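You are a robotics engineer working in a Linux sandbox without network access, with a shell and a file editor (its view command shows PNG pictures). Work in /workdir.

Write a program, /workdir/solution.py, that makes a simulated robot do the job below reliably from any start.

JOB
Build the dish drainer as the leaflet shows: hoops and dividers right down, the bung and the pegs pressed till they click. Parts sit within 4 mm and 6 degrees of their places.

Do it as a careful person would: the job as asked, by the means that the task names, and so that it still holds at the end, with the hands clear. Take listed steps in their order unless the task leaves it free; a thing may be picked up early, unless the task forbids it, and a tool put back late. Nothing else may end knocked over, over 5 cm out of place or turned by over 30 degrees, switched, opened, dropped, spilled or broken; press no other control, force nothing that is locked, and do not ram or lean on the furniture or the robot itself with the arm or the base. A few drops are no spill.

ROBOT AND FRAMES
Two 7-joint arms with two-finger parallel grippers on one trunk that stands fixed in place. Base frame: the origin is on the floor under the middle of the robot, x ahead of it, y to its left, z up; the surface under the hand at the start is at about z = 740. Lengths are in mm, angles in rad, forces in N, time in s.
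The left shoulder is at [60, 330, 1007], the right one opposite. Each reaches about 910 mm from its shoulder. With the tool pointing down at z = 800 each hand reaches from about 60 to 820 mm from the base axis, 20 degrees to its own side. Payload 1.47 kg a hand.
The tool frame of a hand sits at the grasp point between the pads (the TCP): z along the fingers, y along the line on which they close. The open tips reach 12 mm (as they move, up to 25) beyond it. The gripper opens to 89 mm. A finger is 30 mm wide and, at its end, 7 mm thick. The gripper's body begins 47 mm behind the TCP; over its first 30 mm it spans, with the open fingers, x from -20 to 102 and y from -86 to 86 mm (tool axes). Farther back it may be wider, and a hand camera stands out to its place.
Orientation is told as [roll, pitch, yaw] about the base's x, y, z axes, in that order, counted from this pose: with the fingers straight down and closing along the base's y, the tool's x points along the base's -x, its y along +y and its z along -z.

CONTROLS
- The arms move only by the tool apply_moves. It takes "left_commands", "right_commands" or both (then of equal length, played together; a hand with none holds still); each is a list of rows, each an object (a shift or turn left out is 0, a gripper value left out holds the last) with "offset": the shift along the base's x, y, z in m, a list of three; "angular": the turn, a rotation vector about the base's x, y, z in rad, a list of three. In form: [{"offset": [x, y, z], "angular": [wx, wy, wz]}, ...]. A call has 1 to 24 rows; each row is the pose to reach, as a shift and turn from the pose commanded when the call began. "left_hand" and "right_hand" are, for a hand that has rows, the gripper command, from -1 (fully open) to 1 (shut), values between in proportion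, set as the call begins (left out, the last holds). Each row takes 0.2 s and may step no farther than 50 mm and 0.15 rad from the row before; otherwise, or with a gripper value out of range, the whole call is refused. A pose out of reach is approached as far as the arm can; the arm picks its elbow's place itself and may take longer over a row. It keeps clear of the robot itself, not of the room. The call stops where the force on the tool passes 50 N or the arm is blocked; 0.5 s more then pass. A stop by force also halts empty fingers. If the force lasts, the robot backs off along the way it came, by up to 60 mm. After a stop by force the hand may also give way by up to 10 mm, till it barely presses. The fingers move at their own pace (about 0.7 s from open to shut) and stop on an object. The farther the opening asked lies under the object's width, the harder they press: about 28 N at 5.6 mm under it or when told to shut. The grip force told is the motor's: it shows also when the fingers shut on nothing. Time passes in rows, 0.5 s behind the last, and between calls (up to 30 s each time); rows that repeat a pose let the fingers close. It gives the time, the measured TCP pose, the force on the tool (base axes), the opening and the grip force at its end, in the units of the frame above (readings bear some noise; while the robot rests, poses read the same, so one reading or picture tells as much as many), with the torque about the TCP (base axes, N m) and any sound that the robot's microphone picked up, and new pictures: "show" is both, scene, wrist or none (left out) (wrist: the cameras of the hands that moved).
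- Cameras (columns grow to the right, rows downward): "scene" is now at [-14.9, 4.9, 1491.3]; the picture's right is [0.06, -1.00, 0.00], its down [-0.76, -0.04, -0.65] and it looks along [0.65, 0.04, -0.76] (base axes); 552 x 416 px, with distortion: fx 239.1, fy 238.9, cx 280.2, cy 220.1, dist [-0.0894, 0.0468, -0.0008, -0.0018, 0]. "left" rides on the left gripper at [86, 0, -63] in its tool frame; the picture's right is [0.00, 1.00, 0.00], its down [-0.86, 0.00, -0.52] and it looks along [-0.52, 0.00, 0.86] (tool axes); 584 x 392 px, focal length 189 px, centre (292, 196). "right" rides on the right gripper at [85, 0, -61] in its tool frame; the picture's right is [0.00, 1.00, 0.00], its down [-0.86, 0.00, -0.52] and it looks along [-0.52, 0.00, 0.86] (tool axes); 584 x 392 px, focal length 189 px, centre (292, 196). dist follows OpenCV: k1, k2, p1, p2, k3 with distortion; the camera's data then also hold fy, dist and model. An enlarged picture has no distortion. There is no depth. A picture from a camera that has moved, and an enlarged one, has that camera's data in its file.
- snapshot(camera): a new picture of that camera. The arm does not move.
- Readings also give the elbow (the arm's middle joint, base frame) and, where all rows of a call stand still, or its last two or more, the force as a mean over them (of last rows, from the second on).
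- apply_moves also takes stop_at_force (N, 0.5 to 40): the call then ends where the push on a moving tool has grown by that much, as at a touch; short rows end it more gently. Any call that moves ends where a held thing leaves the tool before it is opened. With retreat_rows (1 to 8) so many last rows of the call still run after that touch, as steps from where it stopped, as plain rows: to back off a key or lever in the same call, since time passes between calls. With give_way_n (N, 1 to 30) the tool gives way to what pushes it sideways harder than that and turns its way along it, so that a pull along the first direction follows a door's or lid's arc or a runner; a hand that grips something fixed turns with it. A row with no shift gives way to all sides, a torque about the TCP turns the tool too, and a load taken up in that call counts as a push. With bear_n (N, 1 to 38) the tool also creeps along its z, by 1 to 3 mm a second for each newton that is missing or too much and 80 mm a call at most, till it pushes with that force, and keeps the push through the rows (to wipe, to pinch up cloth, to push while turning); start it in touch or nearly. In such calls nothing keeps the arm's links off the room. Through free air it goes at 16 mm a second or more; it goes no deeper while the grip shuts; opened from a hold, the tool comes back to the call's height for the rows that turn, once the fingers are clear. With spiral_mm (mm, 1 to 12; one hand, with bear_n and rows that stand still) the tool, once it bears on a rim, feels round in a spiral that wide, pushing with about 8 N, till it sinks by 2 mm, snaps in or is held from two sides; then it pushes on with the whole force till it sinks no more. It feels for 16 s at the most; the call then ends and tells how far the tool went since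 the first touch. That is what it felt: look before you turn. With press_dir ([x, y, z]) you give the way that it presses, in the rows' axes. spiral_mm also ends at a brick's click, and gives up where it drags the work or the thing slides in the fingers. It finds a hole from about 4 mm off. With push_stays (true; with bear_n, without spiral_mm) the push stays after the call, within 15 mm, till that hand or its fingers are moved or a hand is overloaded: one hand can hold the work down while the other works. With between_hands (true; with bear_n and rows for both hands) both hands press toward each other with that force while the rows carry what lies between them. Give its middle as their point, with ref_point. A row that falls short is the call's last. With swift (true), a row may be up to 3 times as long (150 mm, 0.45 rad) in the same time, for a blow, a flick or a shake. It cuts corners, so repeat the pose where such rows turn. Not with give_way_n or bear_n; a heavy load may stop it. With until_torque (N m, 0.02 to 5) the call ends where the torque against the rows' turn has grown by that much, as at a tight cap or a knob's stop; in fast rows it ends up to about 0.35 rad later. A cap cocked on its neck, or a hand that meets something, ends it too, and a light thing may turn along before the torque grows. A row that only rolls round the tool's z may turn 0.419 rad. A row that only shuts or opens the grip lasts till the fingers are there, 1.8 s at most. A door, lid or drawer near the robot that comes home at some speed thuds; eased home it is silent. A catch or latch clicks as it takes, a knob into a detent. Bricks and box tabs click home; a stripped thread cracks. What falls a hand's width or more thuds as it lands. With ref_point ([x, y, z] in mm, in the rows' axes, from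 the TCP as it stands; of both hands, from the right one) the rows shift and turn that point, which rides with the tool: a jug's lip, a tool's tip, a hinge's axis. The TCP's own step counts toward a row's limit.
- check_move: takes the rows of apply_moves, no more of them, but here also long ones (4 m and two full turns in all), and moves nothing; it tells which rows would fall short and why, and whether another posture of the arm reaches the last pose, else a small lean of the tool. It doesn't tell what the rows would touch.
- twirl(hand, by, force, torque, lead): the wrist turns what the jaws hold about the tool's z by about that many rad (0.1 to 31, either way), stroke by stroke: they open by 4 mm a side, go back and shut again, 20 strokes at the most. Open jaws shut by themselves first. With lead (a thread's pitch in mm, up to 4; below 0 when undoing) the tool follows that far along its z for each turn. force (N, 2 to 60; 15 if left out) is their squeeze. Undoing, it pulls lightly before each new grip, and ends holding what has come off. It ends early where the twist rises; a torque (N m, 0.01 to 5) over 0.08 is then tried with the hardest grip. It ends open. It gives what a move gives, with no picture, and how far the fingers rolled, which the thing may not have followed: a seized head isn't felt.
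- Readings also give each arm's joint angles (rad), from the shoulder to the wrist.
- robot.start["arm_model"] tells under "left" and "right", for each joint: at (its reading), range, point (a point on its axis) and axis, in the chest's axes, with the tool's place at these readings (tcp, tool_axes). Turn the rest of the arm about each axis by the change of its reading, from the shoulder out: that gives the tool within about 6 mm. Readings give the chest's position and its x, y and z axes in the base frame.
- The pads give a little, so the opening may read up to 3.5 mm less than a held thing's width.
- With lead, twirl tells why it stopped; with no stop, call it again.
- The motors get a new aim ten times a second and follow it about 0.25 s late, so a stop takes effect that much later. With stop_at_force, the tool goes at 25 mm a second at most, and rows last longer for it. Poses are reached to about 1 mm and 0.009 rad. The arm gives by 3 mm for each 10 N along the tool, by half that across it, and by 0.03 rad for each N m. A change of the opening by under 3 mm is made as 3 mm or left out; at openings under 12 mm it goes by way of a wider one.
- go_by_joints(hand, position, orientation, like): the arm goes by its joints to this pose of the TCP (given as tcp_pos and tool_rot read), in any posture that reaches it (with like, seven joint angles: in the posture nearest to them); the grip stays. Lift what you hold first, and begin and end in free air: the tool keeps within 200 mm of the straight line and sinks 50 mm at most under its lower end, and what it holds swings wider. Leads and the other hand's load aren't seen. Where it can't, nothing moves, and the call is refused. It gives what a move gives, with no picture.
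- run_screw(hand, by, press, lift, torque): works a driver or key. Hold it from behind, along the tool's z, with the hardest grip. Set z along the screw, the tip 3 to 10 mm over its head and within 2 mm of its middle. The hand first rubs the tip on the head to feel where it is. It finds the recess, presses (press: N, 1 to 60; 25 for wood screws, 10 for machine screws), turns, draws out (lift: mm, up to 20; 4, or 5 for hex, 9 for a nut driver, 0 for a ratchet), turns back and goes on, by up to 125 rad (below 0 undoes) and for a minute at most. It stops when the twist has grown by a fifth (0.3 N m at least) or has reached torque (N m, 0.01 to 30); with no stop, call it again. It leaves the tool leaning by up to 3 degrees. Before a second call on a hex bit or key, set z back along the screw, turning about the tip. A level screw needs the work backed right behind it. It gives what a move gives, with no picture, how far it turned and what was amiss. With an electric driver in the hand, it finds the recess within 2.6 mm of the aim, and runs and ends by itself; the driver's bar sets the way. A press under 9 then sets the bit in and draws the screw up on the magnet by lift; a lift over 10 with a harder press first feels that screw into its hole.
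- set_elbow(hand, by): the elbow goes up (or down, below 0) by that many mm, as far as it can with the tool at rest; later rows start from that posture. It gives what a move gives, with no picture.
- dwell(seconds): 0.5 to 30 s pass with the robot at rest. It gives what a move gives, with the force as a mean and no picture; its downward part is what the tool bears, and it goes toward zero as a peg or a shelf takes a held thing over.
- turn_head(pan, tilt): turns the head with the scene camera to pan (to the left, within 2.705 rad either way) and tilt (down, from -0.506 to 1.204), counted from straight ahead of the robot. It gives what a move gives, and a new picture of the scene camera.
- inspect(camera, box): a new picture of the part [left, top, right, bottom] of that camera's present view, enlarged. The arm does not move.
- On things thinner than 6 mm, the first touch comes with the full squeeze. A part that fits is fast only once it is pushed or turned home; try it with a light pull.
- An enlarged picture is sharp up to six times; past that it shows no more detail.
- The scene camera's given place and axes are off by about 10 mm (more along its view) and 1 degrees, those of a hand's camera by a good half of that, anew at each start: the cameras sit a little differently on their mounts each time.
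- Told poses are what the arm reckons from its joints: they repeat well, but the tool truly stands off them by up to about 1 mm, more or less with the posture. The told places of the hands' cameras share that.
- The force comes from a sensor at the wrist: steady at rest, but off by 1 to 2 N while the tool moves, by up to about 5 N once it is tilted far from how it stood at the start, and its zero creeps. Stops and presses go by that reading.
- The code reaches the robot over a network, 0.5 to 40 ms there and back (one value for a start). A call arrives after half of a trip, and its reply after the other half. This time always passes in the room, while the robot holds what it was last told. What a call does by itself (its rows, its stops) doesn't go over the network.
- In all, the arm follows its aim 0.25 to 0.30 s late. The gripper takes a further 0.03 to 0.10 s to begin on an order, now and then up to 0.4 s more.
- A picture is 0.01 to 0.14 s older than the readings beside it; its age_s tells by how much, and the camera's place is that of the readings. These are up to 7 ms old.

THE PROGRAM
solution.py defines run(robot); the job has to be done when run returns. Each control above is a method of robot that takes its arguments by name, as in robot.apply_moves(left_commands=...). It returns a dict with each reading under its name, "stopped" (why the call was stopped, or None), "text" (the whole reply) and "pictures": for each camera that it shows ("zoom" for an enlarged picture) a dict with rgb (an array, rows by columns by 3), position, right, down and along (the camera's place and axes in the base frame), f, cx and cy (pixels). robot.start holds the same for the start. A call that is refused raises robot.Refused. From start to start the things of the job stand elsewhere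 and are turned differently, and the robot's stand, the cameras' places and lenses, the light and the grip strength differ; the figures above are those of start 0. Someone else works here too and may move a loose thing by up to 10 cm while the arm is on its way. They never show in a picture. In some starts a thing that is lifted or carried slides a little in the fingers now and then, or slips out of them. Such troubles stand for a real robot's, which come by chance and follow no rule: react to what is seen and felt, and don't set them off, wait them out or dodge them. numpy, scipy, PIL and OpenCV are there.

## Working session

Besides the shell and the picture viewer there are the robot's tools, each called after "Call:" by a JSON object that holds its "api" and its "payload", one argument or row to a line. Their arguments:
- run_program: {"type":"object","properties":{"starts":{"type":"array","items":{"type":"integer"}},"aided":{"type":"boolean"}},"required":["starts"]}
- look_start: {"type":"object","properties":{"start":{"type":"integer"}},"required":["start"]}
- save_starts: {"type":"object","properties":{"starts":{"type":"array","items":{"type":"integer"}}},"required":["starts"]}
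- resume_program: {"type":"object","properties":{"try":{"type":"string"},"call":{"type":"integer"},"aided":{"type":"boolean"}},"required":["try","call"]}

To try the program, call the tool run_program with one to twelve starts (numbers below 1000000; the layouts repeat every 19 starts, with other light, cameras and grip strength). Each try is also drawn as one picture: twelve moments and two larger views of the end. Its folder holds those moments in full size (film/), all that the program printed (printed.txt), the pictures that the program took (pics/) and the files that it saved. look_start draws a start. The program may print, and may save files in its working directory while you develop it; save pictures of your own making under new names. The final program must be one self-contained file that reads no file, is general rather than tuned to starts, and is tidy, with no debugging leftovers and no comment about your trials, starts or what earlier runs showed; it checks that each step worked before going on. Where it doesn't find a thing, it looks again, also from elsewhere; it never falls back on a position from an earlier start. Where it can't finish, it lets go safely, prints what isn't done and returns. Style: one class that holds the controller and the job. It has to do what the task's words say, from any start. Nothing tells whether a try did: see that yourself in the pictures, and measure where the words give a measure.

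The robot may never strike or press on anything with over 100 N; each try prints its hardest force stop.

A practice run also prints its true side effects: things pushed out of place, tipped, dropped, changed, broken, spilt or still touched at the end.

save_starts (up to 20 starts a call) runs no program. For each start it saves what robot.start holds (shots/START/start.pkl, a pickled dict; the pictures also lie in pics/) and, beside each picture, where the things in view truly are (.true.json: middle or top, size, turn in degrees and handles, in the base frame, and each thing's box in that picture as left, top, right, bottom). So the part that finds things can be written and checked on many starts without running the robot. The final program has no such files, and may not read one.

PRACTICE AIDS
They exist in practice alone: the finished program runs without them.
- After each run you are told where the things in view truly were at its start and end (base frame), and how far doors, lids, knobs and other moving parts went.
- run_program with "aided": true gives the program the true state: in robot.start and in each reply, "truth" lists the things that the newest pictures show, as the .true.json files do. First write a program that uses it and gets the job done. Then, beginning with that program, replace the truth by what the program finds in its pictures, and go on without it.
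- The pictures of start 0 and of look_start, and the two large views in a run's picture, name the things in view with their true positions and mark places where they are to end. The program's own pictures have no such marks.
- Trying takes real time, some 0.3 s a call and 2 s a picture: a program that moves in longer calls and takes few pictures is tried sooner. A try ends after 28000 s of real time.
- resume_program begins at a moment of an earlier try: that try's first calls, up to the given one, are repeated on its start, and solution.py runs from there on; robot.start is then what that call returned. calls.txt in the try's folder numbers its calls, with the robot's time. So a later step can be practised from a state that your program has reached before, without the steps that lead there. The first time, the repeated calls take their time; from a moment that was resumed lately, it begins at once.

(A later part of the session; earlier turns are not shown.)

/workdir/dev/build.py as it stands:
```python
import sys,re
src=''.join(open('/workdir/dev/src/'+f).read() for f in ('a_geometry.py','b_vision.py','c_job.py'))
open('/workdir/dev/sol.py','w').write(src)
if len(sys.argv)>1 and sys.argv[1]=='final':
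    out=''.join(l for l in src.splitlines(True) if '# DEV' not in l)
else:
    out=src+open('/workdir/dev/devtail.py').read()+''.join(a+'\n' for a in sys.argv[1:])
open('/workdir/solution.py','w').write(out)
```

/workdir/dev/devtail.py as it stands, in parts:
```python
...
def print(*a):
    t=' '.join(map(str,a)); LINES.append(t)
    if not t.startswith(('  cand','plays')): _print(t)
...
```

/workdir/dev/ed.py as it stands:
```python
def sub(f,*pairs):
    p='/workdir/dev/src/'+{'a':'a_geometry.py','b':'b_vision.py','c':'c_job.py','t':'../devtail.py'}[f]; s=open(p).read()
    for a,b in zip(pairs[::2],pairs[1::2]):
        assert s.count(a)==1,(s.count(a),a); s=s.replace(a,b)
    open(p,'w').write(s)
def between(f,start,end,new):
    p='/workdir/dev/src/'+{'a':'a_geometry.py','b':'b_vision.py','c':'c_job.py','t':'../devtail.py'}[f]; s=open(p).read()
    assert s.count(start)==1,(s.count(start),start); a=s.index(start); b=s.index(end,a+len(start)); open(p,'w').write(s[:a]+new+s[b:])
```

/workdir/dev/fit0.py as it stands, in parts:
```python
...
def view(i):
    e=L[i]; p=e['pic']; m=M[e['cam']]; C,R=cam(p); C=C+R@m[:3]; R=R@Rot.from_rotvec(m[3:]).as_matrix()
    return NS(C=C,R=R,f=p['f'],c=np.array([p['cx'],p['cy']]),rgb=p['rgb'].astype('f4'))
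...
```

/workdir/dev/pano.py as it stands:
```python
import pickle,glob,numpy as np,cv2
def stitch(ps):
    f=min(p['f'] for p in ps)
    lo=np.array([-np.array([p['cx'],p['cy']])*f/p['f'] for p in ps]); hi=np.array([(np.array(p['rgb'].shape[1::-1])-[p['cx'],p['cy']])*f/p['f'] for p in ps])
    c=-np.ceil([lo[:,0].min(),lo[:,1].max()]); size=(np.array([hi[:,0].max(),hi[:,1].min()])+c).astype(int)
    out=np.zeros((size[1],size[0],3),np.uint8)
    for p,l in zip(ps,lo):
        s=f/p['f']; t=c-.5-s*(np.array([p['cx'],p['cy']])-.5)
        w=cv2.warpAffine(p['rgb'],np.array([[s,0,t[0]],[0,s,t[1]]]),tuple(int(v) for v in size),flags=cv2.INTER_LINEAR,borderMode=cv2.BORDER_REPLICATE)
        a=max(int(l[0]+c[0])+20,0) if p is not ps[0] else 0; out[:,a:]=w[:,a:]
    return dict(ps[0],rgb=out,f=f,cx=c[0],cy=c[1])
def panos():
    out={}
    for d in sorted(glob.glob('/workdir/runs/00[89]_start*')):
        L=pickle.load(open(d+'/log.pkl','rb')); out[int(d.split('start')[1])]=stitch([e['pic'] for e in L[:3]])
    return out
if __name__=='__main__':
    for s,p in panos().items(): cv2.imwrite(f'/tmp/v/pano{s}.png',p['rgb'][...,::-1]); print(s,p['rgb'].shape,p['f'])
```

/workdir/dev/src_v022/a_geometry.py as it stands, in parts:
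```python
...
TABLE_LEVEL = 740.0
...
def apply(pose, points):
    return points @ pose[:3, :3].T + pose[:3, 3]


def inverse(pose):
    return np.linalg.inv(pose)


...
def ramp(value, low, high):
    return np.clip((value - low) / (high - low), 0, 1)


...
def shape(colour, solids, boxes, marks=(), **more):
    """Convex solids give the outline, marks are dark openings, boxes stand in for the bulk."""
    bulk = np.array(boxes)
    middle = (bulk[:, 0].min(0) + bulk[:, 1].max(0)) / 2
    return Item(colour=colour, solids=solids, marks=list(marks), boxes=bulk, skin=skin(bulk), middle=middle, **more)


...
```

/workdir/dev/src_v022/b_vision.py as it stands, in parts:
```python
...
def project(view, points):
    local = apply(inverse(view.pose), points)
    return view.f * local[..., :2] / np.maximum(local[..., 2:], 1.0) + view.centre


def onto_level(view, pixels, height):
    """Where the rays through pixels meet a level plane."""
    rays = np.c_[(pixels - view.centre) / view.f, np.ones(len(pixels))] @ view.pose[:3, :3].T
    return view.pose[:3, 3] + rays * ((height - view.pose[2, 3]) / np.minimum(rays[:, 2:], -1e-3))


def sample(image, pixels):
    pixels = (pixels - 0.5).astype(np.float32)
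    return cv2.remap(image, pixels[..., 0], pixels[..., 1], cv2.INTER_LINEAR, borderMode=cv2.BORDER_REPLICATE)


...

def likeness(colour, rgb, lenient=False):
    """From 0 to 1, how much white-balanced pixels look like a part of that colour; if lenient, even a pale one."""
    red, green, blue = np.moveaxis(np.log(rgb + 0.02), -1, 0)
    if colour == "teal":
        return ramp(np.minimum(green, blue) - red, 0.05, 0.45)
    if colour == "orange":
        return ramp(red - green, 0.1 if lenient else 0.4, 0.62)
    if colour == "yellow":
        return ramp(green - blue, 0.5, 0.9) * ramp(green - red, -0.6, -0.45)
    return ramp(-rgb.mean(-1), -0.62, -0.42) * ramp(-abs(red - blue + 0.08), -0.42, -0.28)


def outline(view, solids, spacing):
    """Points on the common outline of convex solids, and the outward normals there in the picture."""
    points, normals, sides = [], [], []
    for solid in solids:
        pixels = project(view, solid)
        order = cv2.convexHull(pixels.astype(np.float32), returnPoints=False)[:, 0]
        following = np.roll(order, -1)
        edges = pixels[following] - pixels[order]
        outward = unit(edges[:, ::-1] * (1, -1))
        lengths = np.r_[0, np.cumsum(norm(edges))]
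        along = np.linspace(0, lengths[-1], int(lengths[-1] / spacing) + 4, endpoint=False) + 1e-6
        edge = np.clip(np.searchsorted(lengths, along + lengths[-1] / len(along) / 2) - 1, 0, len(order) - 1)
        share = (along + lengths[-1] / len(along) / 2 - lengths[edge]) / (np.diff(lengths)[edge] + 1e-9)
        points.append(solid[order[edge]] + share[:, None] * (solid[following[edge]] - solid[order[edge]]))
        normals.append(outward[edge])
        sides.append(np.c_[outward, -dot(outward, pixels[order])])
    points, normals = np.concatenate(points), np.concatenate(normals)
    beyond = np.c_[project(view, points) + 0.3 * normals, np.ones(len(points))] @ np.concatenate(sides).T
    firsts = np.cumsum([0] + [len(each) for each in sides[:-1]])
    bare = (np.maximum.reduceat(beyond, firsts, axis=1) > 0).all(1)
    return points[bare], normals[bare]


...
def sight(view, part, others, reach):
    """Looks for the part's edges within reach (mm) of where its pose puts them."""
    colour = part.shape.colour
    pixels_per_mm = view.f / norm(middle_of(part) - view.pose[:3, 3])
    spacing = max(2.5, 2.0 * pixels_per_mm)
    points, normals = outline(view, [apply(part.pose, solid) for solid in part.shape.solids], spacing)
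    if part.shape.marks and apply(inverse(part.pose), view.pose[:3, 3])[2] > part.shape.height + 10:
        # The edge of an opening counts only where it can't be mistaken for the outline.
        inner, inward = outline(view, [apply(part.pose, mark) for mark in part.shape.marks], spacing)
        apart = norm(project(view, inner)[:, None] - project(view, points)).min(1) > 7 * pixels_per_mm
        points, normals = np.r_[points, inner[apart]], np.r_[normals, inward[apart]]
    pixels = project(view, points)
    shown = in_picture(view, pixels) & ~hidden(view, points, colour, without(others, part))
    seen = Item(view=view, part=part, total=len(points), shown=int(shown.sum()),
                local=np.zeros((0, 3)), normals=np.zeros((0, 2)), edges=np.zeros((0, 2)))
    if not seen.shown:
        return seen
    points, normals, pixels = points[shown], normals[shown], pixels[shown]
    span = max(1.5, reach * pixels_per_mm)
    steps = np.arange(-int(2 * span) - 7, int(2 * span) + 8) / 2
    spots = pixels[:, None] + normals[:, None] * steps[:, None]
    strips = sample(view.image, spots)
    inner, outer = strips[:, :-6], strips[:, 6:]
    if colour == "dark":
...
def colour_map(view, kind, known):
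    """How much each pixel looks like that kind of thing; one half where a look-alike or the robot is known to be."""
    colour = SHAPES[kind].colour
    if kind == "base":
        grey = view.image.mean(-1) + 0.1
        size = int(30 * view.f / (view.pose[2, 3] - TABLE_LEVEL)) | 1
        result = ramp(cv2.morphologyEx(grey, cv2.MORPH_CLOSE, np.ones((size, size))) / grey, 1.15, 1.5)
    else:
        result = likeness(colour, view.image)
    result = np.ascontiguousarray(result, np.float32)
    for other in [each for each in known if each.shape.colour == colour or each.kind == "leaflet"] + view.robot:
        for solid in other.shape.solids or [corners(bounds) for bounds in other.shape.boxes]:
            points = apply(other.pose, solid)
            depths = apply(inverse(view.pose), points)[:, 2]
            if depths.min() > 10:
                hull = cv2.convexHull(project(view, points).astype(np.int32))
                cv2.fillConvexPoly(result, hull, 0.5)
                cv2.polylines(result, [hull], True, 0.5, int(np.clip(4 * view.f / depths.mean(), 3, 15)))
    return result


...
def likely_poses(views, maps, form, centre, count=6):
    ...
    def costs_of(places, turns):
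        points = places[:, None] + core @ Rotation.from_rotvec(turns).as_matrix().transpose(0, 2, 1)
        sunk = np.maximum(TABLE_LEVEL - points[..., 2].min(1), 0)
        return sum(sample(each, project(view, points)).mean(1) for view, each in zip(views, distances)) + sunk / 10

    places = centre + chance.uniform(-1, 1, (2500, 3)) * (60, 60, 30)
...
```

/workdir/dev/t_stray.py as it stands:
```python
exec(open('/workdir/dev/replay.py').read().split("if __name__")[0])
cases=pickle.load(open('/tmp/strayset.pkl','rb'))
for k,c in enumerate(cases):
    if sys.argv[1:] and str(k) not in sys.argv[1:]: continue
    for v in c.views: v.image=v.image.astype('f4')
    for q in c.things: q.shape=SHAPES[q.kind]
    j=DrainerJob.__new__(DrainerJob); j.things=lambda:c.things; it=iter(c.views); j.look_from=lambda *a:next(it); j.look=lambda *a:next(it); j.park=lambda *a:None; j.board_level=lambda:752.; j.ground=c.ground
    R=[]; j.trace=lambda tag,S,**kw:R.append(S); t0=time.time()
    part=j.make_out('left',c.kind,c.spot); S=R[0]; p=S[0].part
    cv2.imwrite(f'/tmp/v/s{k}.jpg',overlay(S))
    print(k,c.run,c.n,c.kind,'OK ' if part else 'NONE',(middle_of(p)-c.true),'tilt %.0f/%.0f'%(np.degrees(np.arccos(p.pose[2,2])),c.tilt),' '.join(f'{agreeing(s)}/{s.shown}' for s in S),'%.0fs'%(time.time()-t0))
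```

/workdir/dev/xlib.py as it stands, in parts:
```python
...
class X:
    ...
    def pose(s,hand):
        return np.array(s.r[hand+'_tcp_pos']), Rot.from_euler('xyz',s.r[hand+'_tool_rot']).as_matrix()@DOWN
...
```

```bash
cd /workdir/dev && cat > e1.py <<'EOF'
from ed import *
# B
sub('b','''    points, normals = outline(view, [apply(part.pose, solid) for solid in part.shape.solids], spacing)
    if part.shape.marks and''','''    seen = Item(view=view, part=part, total=1, shown=0,
                local=np.zeros((0, 3)), normals=np.zeros((0, 2)), edges=np.zeros((0, 2)))
    solids = [apply(part.pose, solid) for solid in part.shape.solids]
    solids = [solid for solid in solids if depths(view, solid).min() > 20]
    if not solids:
        return seen
    points, normals = outline(view, solids, spacing)
    if part.shape.marks and''',
'''    seen = Item(view=view, part=part, total=len(points), shown=int(shown.sum()),
                local=np.zeros((0, 3)), normals=np.zeros((0, 2)), edges=np.zeros((0, 2)))
''','''    seen.total, seen.shown = len(points), int(shown.sum())
''',
'''def onto_level(''','''def depths(view, points):
    return (points - view.pose[:3, 3]) @ view.pose[:3, 2]


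def onto_level(''',
'''            depths = apply(inverse(view.pose), points)[:, 2]
            if depths.min() > 10:''','''            if depths(view, points).min() > 10:''',
'''int(np.clip(4 * view.f / depths.mean(), 3, 15)))''','''int(np.clip(4 * view.f / depths(view, points).mean(), 3, 15)))''')
EOF
python3 e1.py && python3 build.py && python3 t_stray.py 3 && python3 - <<'EOF'
import cv2
im=cv2.imread('/tmp/v/s3.jpg'); print(im.shape)
h,w=im.shape[:2]
import numpy as np
a=np.vstack([im[:,:w//2],im[:,w//2:w//2*2]]); cv2.imwrite('/tmp/v/m.jpg',cv2.resize(a,None,fx=1.1,fy=1.1))
EOF
```

```text
3 022_start47 405 divider NONE [ 1.2  2.  -5. ] tilt 65/84 70/122 14/96 19/113 2/84 2s
(417, 2304, 3)
```

View /tmp/v/m.jpg

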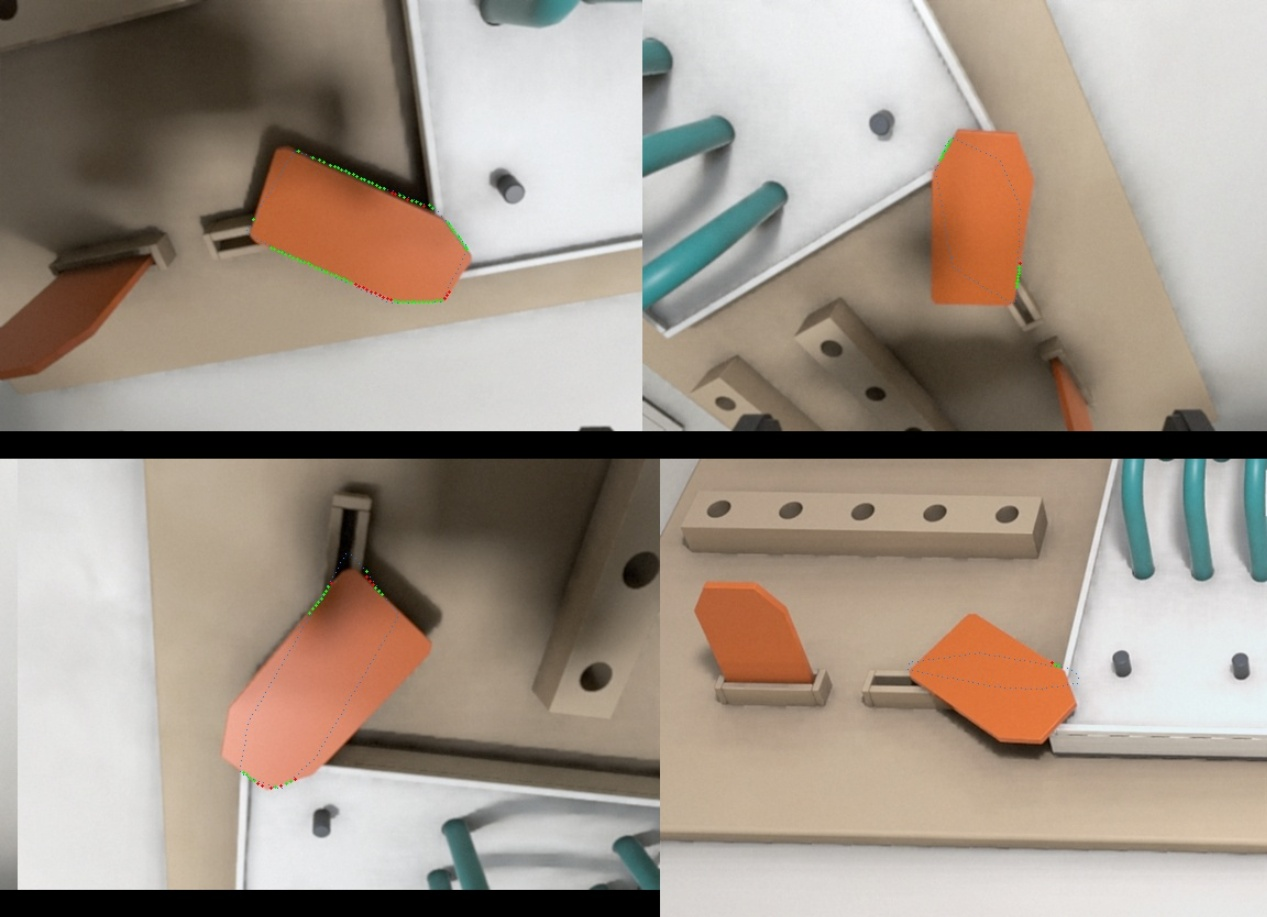

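```bash
cd /workdir/dev && ls *.py && cat > e2.py <<'EOF'
from ed import *
between('b','def likeness(','def outline(','''def likeness(colour, rgb, lenient=False):
    """From 0 to 1, how much white-balanced pixels look like a part of that colour; if lenient, even a pale one.

    Ratios of the channels hold in the shade, their differences under glare.
    """
    red, green, blue = np.moveaxis(rgb, -1, 0)

    def ratio(a, b):
        return np.log((a + 0.02) / (b + 0.02))

    if colour == "teal":
        return ramp(ratio(np.minimum(green, blue), red), 0.05, 0.45)
    if colour == "orange":
        shaded = ramp(ratio(red, green), 0.1 if lenient else 0.4, 0.62)
        return np.maximum(shaded, ramp(red - 2 * green + blue, 0.08, 0.2))
    if colour == "yellow":
        shaded = ramp(ratio(green, blue), 0.35 if lenient else 0.5, 0.9)
        return np.maximum(shaded, ramp(green - blue, 0.17, 0.3)) * ramp(ratio(green, red), -0.6, -0.45)
    return ramp(-rgb.mean(-1), -0.62, -0.42) * ramp(-abs(ratio(red, blue) + 0.08), -0.42, -0.28)


''')
sub('b','''        sunk = np.maximum(TABLE_LEVEL - points[..., 2].min(1), 0)
        return sum(sample(each, project(view, points)).mean(1) for view, each in zip(views, distances)) + sunk / 10
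''','''        costs = np.maximum(TABLE_LEVEL - points[..., 2].min(1), 0) / 10
        for view, distance in zip(views, distances):
            pixels = project(view, points)
            offsets = (pixels - pixels.mean(1)[:, None]) * depths(view, places)[:, None, None] / view.f
            # Seen edge on, a shape would fit anywhere on its colour; the more it covers, the better.
            cover = abs(np.linalg.det(offsets.transpose(0, 2, 1) @ offsets / len(core))) ** 0.125
            costs += sample(distance, pixels).mean(1) - 0.1 * cover
        return costs
''')
EOF
python3 e2.py && python3 build.py && python3 t_stray.py
```

```text
ba0.py
ba1.py
ba2.py
build.py
col.py
devtail.py
dump.py
e1.py
e2.py
e3.py
e4.py
e5.py
e6.py
ed.py
fit0.py
kin0.py
m3.py
meas.py
meas2.py
mont.py
pano.py
reach0.py
reach1.py
replay.py
room.py
sol.py
t_aim.py
t_cad.py
t_cad2.py
t_cadset.py
t_cal.py
t_calls.py
t_click.py
t_col.py
t_from.py
t_hoop.py
t_load.py
t_moves.py
t_rail.py
t_raw.py
t_raw2.py
t_sec.py
t_stage.py
t_stray.py
t_strayset.py
t_survey.py
t_table.py
truth.py
x_div.py
x_drop.py
x_hand.py
xlib.py
0 022_start47 55 bung OK  [-0.1  0.5  0.2] tilt 0/0 53/54 51/51 53/53 57/60 2s
1 022_start47 235 hoop OK  [-0.3 -0.6 -0.6] tilt 0/0 150/161 185/186 126/155 180/181 3s
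2 022_start47 285 caddy OK  [0.2 0.6 0.3] tilt 0/0 180/232 193/272 234/265 257/266 3s
3 022_start47 405 divider OK  [0.4 0.1 0.1] tilt 84/84 115/135 127/128 129/136 126/130 2s
4 022_start47 955 peg OK  [0.1 0.3 0.7] tilt 92/92 126/126 119/120 122/122 126/126 2s
5 022_start47 1059 peg OK  [-0.1 -0.4  0.8] tilt 1/1 51/61 81/81 89/98 61/61 2s
6 022_start48 63 bung OK  [-0.7 -0.6 -0.4] tilt 117/117 55/62 60/61 54/54 53/53 2s
7 022_start48 176 bung OK  [-0.4 -0.  -0.4] tilt 117/117 60/62 64/64 52/54 61/62 2s
8 022_start48 284 hoop OK  [-0.6  0.4 -1.5] tilt 0/0 139/167 184/188 166/231 221/222 3s
9 022_start48 499 divider OK  [-0.   0.4 -0.2] tilt 103/102 136/141 128/134 138/141 116/121 2s
10 022_start48 600 peg OK  [-0.1 -0.4 -0.4] tilt 73/73 120/120 129/129 117/117 122/122 2s
11 022_start48 674 peg OK  [-0.6  0.1 -1.4] tilt 99/99 115/115 130/130 127/127 137/137 2s
12 022_start49 63 bung OK  [ 0.5 -0.1 -0.5] tilt 1/0 49/50 54/54 53/53 42/47 2s
13 022_start49 170 hoop OK  [ 0.5 -0.5 -1.7] tilt 0/0 152/165 141/142 179/221 209/209 3s
14 022_start50 63 bung OK  [ 0.3  0.  -0.5] tilt 117/117 52/60 0/0 58/58 56/56 2s
15 022_start50 234 hoop OK  [ 0.1  0.4 -0.1] tilt 90/90 269/273 159/176 276/281 230/233 2s
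16 022_start50 346 caddy OK  [-0.2 -0.6  0.4] tilt 90/90 268/269 196/209 174/217 228/228 2s
17 022_start50 377 caddy OK  [-0.7 -0.2  0.3] tilt 90/90 218/222 175/189 135/188 173/193 3s
18 022_start50 467 divider OK  [ 0.6 -0.1 -0.1] tilt 77/77 92/95 89/91 86/87 107/111 2s
19 022_start50 535 peg OK  [ 0.2 -0.2  0.2] tilt 0/0 56/62 76/76 78/78 95/95 2s
20 022_start50 625 peg OK  [ 0.1 -0.3 -0.1] tilt 0/0 56/62 75/75 78/78 100/100 2s
```

```bash
cd /workdir/dev && cat t_survey.py; echo ----; cat t_aim.py; echo ----; grep -n "peg" ../runs/022_start48/trace.txt | tail -32 | cut -c1-220
```

```text
import sys,time,pickle,glob
sys.path.insert(0,'/workdir/dev')
exec(open('/workdir/solution.py').read())
print=_print if '-v' in sys.argv else print
from pano import panos
from truth import truth
import xlib
for h in SIDE:
    for k in range(3):
        T=tool_pose((600,100*k,850),0.9*k-.3,0.3*k); q,e=joint_angles(h,T); t,R=xlib.fk(h,q[0])[:2]
        if e[0]: assert norm(t-T[:3,3])<1 and abs(R-T[:3,:3]).max()<0.01,(h,k,t,q)
for s,p in panos().items():
    if len(sys.argv)>1 and sys.argv[1]!='-v' and str(s) not in sys.argv: continue
    L=pickle.load(open(glob.glob(f'/workdir/runs/00[89]_start{s}')[0]+'/log.pkl','rb'))
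    job=DrainerJob(Item(start=dict(L[0]['r'],pictures={}))); job.park=lambda *a:0; job.overview=lambda:job.view_of('scene',p)
    t0=time.time(); job.find_base(job.overview()); t1=time.time()
    T=truth(s%19); b=T['base'][0]
    d=shift(b['centre'][:2],774)@turn(Z*np.radians(b['yaw']))@inverse(job.base.pose)
    job.survey(); t2=time.time()
    err=[(q.kind[0],round(float(min(norm(apply(d,middle_of(q))-t['centre']) for t in T[q.kind])))) for q in job.loose]
    _print(s,'base',job.base.pose[:2,3]-b['centre'][:2],round(np.degrees(turn_between(np.eye(4),d))[2],1),f'{t1-t0:.1f}s {t2-t1:.1f}s',len(err),' '.join(f'{a}{b}' for a,b in err))
----
# t_aim.py RUN STATE kind aimcall...: re-run aims; the grasp is taken from the tape's last grip before
exec(open('/workdir/dev/replay.py').read().split("if __name__")[0])
import re
run,kind=sys.argv[1],sys.argv[3]
j=job_at(run,int(sys.argv[2])); t=j.robot
def reading(n):
    while t.log[n][0]=='inspect': n-=1
    return t.unpack(t.log[n][2])
L=[l.split() for l in open(glob.glob(f'/workdir/runs/{run}*/trace.txt')[0])]
g=max(int(w[0]) for w in L if len(w)>2 and w[2]=='grip' and int(w[0])<int(sys.argv[4]))
lk=max(int(w[0]) for w in L if len(w)>2 and w[2]=='look' and int(w[0])<g)
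hand='left' if 'left_commands' in t.log[g][1] else 'right'
j.reading=reading(g); part=min((p for p in j.loose if p.kind==kind),key=lambda p:norm((p.pose-j.tool(hand))[:2,3]))
j.reading=reading(lk); t.n=lk-2; t.verbose=0
views,play=j.two_views(hand,bulk_of([part]),bulk_of([part])); fit(views,[part],[resting_freedom(part),play],j.things())
j.reading=reading(g); j.loose=without(j.loose,part); hold=HANDLING[kind].pinch
j.held=Item(hand=hand,part=part,pinch=hold,in_hand=squared_up(hold,inverse(j.tool(hand))@part.pose))
t.verbose=1
for n in map(int,sys.argv[4:]):
    j.reading=reading(n); t.n=n-2; part.pose=j.tool(hand)@j.held.in_hand
    seat=min(j.open_seats(kind),key=lambda s:norm((j.seat_pose(s)-part.pose)[:2,3]))
    try: j.aim(seat)
    except RuntimeError as e: print(e)
    print('   part in seat',(inverse(nearest_seating(j.seat_pose(seat),part))@part.pose)[:3,3],*[(inverse(j.base.pose)@c.pose)[:3,3] for c in j.fitted('caddy')])
----
262:679 t1043 look r:peg 44/104 s:peg 126/126 at [ 395.  -160.2  755.6] d [-3.4  0.8  2. ] up [-85. -53.  -5.] foot 746.1 TRUE [ 399. -161.  755.] tilt 99
263:Setback: the peg is not where it was.
265:698 t1072 stray r:peg 115/115 r:peg 130/130 r:peg 127/127 s:peg 135/136 at [ 398.5 -160.9  753.8] d [-14.4 -10.4 -17.6] up [-80. -57. -16.] foot 739.2 TRUE [ 399. -161.  755.] tilt 99
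266:698 t1072 survey base [588.6 104.7 773.5] -90.0 peg[ 399 -161  754] n2
267:698 t1072 plan peg right tilt 0 cost 19 q4 2.42 q7 -0.1 <lambda> pinch [0. 0. 5.] w 19.4 overlap 7.0
268:703 t1090 look r:peg 46/104 s:peg 126/128 at [ 395.4 -160.7  755. ] d [-3.1  0.2  1.2] up [-84. -54.  -6.] foot 745.0 TRUE [ 399. -161.  755.] tilt 99
269:Setback: the peg is not where it was.
271:722 t1117 stray r:peg 115/115 r:peg 130/130 r:peg 127/127 s:peg 136/137 at [ 398.5 -160.8  753.7] d [-15.2 -10.8 -17.7] up [-81. -57. -16.] foot 739.1 TRUE [ 399. -161.  755.] tilt 99
272:722 t1117 survey base [588.6 104.7 773.4] -90.0 peg[ 398 -161  754] n2
273:722 t1117 plan peg right tilt 0 cost 19 q4 2.42 q7 -0.1 <lambda> pinch [0. 0. 5.] w 19.4 overlap 7.0
274:727 t1134 look r:peg 37/104 s:peg 125/125 at [ 395.5 -160.4  755.6] d [-3.   0.5  1.8] up [-84. -54.  -6.] foot 745.4 TRUE [ 399. -161.  755.] tilt 99
275:Setback: the peg is not where it was.
277:746 t1162 stray r:peg 116/116 r:peg 130/130 r:peg 127/127 s:peg 136/137 at [ 398.4 -161.1  753.8] d [-15.8 -11.1 -17.6] up [-80. -57. -16.] foot 739.0 TRUE [ 399. -161.  755.] tilt 99
278:746 t1162 survey base [588.6 104.7 773.4] -90.1 peg[ 398 -161  754] n2
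279:746 t1162 plan peg right tilt 0 cost 18 q4 2.42 q7 -0.1 <lambda> pinch [0. 0. 5.] w 19.4 overlap 7.0
280:751 t1179 look r:peg 42/104 s:peg 125/126 at [ 395.8 -160.4  755.3] d [-2.7  0.7  1.5] up [-84. -54.  -7.] foot 744.9 TRUE [ 399. -161.  755.] tilt 99
281:Setback: the peg is not where it was.
283:770 t1208 stray r:peg 115/115 r:peg 129/129 r:peg 127/127 s:peg 137/137 at [ 398.4 -161.   754.1] d [-14.9 -10.5 -17.3] up [-80. -57. -16.] foot 739.4 TRUE [ 399. -161.  755.] tilt 99
284:770 t1208 survey base [588.7 104.6 773.3] -90.1 peg[ 398 -161  754] n2
285:770 t1208 plan peg right tilt 0 cost 18 q4 2.42 q7 -0.1 <lambda> pinch [0. 0. 5.] w 19.4 overlap 7.0
286:775 t1225 look r:peg 44/104 s:peg 126/126 at [ 395.6 -160.8  755.1] d [-2.8  0.1  1. ] up [-84. -54.  -6.] foot 745.2 TRUE [ 399. -161.  755.] tilt 99
287:Setback: the peg is not where it was.
289:794 t1254 stray r:peg 116/116 r:peg 129/129 r:peg 127/127 s:peg 137/137 at [ 398.6 -161.   753.8] d [-14.4 -10.7 -17.5] up [-80. -57. -16.] foot 739.1 TRUE [ 399. -161.  755.] tilt 99
290:794 t1254 survey base [588.7 104.6 773.3] -90.1 peg[ 399 -161  754] n2
291:794 t1254 plan peg right tilt 0 cost 19 q4 2.42 q7 -0.1 <lambda> pinch [0. 0. 5.] w 19.4 overlap 7.0
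292:799 t1269 look r:peg 38/104 s:peg 125/126 at [ 395.6 -160.6  755.2] d [-3.   0.4  1.4] up [-84. -54.  -6.] foot 745.1 TRUE [ 399. -161.  755.] tilt 99
293:Setback: the peg is not where it was.
294:SKIP peg
296:804 t1273 plan peg right tilt 0 cost 5 q4 2.31 q7 0.9
297:809 t1281 look r:peg 65/76 s:peg 102/102 at [ 499.7 -269.6  802.9] d [ 0.2 -0.4 -0.1] up [  0.   0. 100.]
299:817 t1291 aim r:peg 47/66 r:bas 39/39 s:peg 56/56 s:bas 75/75 [ 0.1 -0.7  0.7][-0.   0.2  0.3] [ 0.3  0.1 -0.5] miss [ 0.8 -0.2 -0.8] [-0.5 -0.8  0.2]
309:829 t1302 check r:peg 36/79 r:bas 23/23 s:peg 86/89 s:bas 50/50 miss [ 0.1 -0.2  0. ] [-0.1 -1.4 -0. ]
```

```bash
cd /workdir/dev && awk '$1>=286 && $1<=378' ../runs/022_start47/trace.txt | grep -v press | cut -c1-200 | head -50; grep -h -A4 "aim.*:cad.*:bas" ../runs/021*/trace.txt | grep -v "div" | grep -A4 "aim [lr]:cad" | grep -v press | cut -c1-170
```

```text
289 t373 look r:cad 205/234 s:cad 200/203 at [ 590.2 -172.6  791.5] d [ 0.  -0.3 -0.8] up [ -0.   0. 100.] foot 751.3 TRUE [ 590. -173.  792.] tilt 0
292 t377 grip p [ 590.1 -172.3  827.1] F [ 0.2  0.3 -0.2] gap 55.2 g 27.7 
297 t383 aim r:cad 132/187 r:bas 0/0 s:cad 109/119 s:bas 130/130 [-0.7 -0.3  0. ][ 0. -0. -0.] [-0.8  0.   0.1] miss [ 0.4 -0.2 -1. ] [ 0.  -0.2 -0. ]
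298 t385 line miss [ 0.7  0.8 -0. ] [0. 0. 0.]
299 t386 line miss [-0.5  0.4 -0. ] [0. 0. 0.]
300 t387 down h 11.0 p [615.4 -50.3 860.9] F [-0.4  0.1 -0.1] gap 55.2 g 27.6 
302 t392 down h 11.0 p [614.4 -50.6 860.9] F [0.5 0.1 1. ] gap 55.2 g 27.4 
305 t393 aim r:cad 143/188 r:bas 0/0 s:cad 87/121 s:bas 133/133 [ 1.3 -1.1 -0.1][ 0. -0. -0.] [ 0.6  0.9 -0.8] miss [0.8 1.  2.1] [ 0.  -0.9  0. ]
306 t395 line miss [ 0.3  0.3 -0. ] [0. 0. 0.]
307 t396 down h 9.9 p [612.2 -51.4 861.8] F [0.2 0.1 0.5] gap 55.2 g 28.0 
310 t402 down h 9.6 p [612.3 -50.7 861.5] F [0.9 0.7 2.5] gap 55.2 g 27.4 
313 t404 aim r:cad 144/188 r:bas 0/0 s:cad 112/119 s:bas 132/133 [-0.7  0.2 -0. ][ 0. -0. -0.] [-0.2  0.8 -0. ] miss [-0.8 -0.9 -1.2] [ 0.   0.6 -0. ]
314 t406 line miss [-0.3  0.2 -0. ] [0. 0. 0.]
315 t407 down h 9.4 p [613.4 -51.8 860. ] F [0.2 0.2 0.4] gap 55.2 g 27.6 
318 t414 down h 6.7 p [614.1 -51.8 857.3] F [0.  0.8 2.1] gap 54.8 g 27.8 
323 t420 survey base [573.8  48.5 775. ] -90.9  n6
327 t425 aim r:cad 138/181 r:bas 0/0 s:cad 114/119 s:bas 131/131 [-0.2 -0.9 -0.1][ 0. -0. -0.] [-0.2  0.6 -0.3] miss [ 0.4  0.  -0.3] [ 0.  -1.7 -0. ]
328 t427 line miss [-0.6 -0.4 -0. ] [0. 0. 0.]
329 t427 line miss [-0.  -0.4 -0. ] [0. 0. 0.]
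330 t429 down h 9.4 p [612.7 -51.8 859.6] F [0.5 0.1 0. ] gap 54.8 g 27.8 
333 t435 down h 6.6 p [613.8 -52.4 856.8] F [ 0.1 -0.2  3.2] gap 54.8 g 27.4 
336 t436 aim r:cad 136/176 r:bas 0/0 s:cad 110/120 s:bas 133/133 [-0.2 -0.4 -0. ][ 0. -0. -0.] [-0.5  0.8 -0.2] miss [ 0.2 -0.  -0.2] [ 0.  -1.8 -0. ]
337 t438 line miss [-1.4  0.2 -0. ] [0. 0. 0.]
338 t439 line miss [ 0.7 -0.9 -0. ] [0. 0. 0.]
340 t441 down h 9.8 p [611.7 -51.9 859.8] F [ 0.2  0.6 -0.1] gap 54.8 g 27.4 
343 t448 down h 6.7 p [612.3 -52.2 856.7] F [0.4 0.8 2.2] gap 54.8 g 28.0 
346 t449 aim r:cad 110/169 r:bas 0/0 s:cad 110/117 s:bas 130/130 [0.6 1.1 0. ][-0. -0.  0.] [0.1 0.1 0.1] miss [ 0.8  0.1 -1.3] [ 0.  -2.1 -0. ]
347 t451 line miss [-0.7 -0.6 -0. ] [0. 0. 0.]
348 t452 line miss [ 0.3  0.2 -0. ] [0. 0. 0.]
349 t453 down h 10.5 p [611.5 -51.8 859.1] F [ 0.5  0.4 -0.2] gap 54.8 g 27.3 
353 t462 down h 6.4 p [612.8 -52.1 855.1] F [-0.3  0.2  2.5] gap 54.8 g 27.6 
358 t468 survey base [573.8  48.5 775. ] -90.9  n6
362 t473 aim r:cad 140/163 r:bas 0/0 s:cad 106/117 s:bas 129/130 [-0.1 -0.   0. ][ 0. -0.  0.] [-0.1 -0.1  0.1] miss [ 0.9 -0.  -0.7] [-0. -3. -0.]
363 t475 line miss [-0.5  0.8 -0. ] [0. 0. 0.]
364 t475 line miss [-0.5 -0.6 -0. ] [0. 0. 0.]
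366 t477 down h 11.1 p [610.4 -51.7 858.8] F [ 0.1  0.7 -1.1] gap 54.8 g 27.2 
368 t482 down h 1.3 p [610.1 -52.9 848.8] F [-0.8 -1.9  1.4] gap 54.8 g 27.4 
372 t484 check r:cad 182/198 r:bas 7/7 s:cad 78/89 s:bas 128/128 miss [-0.6 -0.2 -0.7] [-0.3  0.6 -0.1]
372 t484 plan divider left tilt 15 cost 37 q4 2.28 q7 -1.9
191 t265 aim r:cad 147/168 r:bas 0/0 s:cad 144/180 s:bas 76/76 [ 0.4 -0.1 -0. ][ 0. -0.  0.] [-0.1  0.2  0.2] miss [ 0.  -0.1 -0.1] [-0.   0.1 -0. ]
192 t267 line miss [ 0.1  0.1 -0. ] [0. 0. 0.]
193 t269 down h -0.4 p [497.3  -0.7 849.6] F [-0.3  0.1  0.1] gap 55.1 g 27.7 
--
207 t292 aim r:cad 94/111 r:bas 0/0 s:cad 59/85 s:bas 129/130 [ 0.2 -1.1 -0. ][-0.  0. -0.] [-0.   0.7 -0. ] miss [2.9 0.1 1.5] [ 0.   3.6 -0. ]
208 t294 line miss [ 0.2 -0.6 -0. ] [0. 0. 0.]
209 t296 down h 4.9 p [713.7 -21.5 853.7] F [-0.6 -0.1  0.2] gap 54.8 g 28.2 
--
233 t325 aim r:cad 101/108 r:bas 14/14 s:cad 93/119 s:bas 128/130 [ 0.2 -0.  -0. ][ 0.  0. -0.] [ 0.1 -0.1  0. ] miss [-0.8  0.2  1.9] [0.  0.7 0. ]
234 t327 line miss [ 0.3 -0.6 -0. ] [0. 0. 0.]
235 t329 down h 0.1 p [719.  -21.6 851.4] F [ 0.5 -0.1  1.3] gap 54.8 g 27.7 
--
225 t335 aim r:cad 145/158 r:bas 0/0 s:cad 113/142 s:bas 12/12 [-0.5  0.1 -0. ][-0. -0. -0.] [0.4 0.  0.1] miss [0.1 0.2 3.8] [0.  0.5 0. ]
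226 t337 line miss [ 0.1  0.5 -0. ] [0. 0. 0.]
227 t339 down h 11.8 p [577.8 137.1 865.7] F [-0.4  0.3 -1. ] gap 54.7 g 28.2 
--
181 t236 aim r:cad 139/166 r:bas 0/0 s:cad 130/138 s:bas 114/114 [-0.4  0.   0. ][-0. -0. -0.] [-0.4  0.3 -0.2] miss [ 0.4 -0.1  2.5] [-0.  -0.2 -0. ]
182 t238 line miss [ 0.2 -0.1 -0. ] [0. 0. 0.]
183 t240 down h -0.3 p [620.1 -57.2 852.8] F [-0.4  0.1  1.8] gap 54.8 g 27.7 
```

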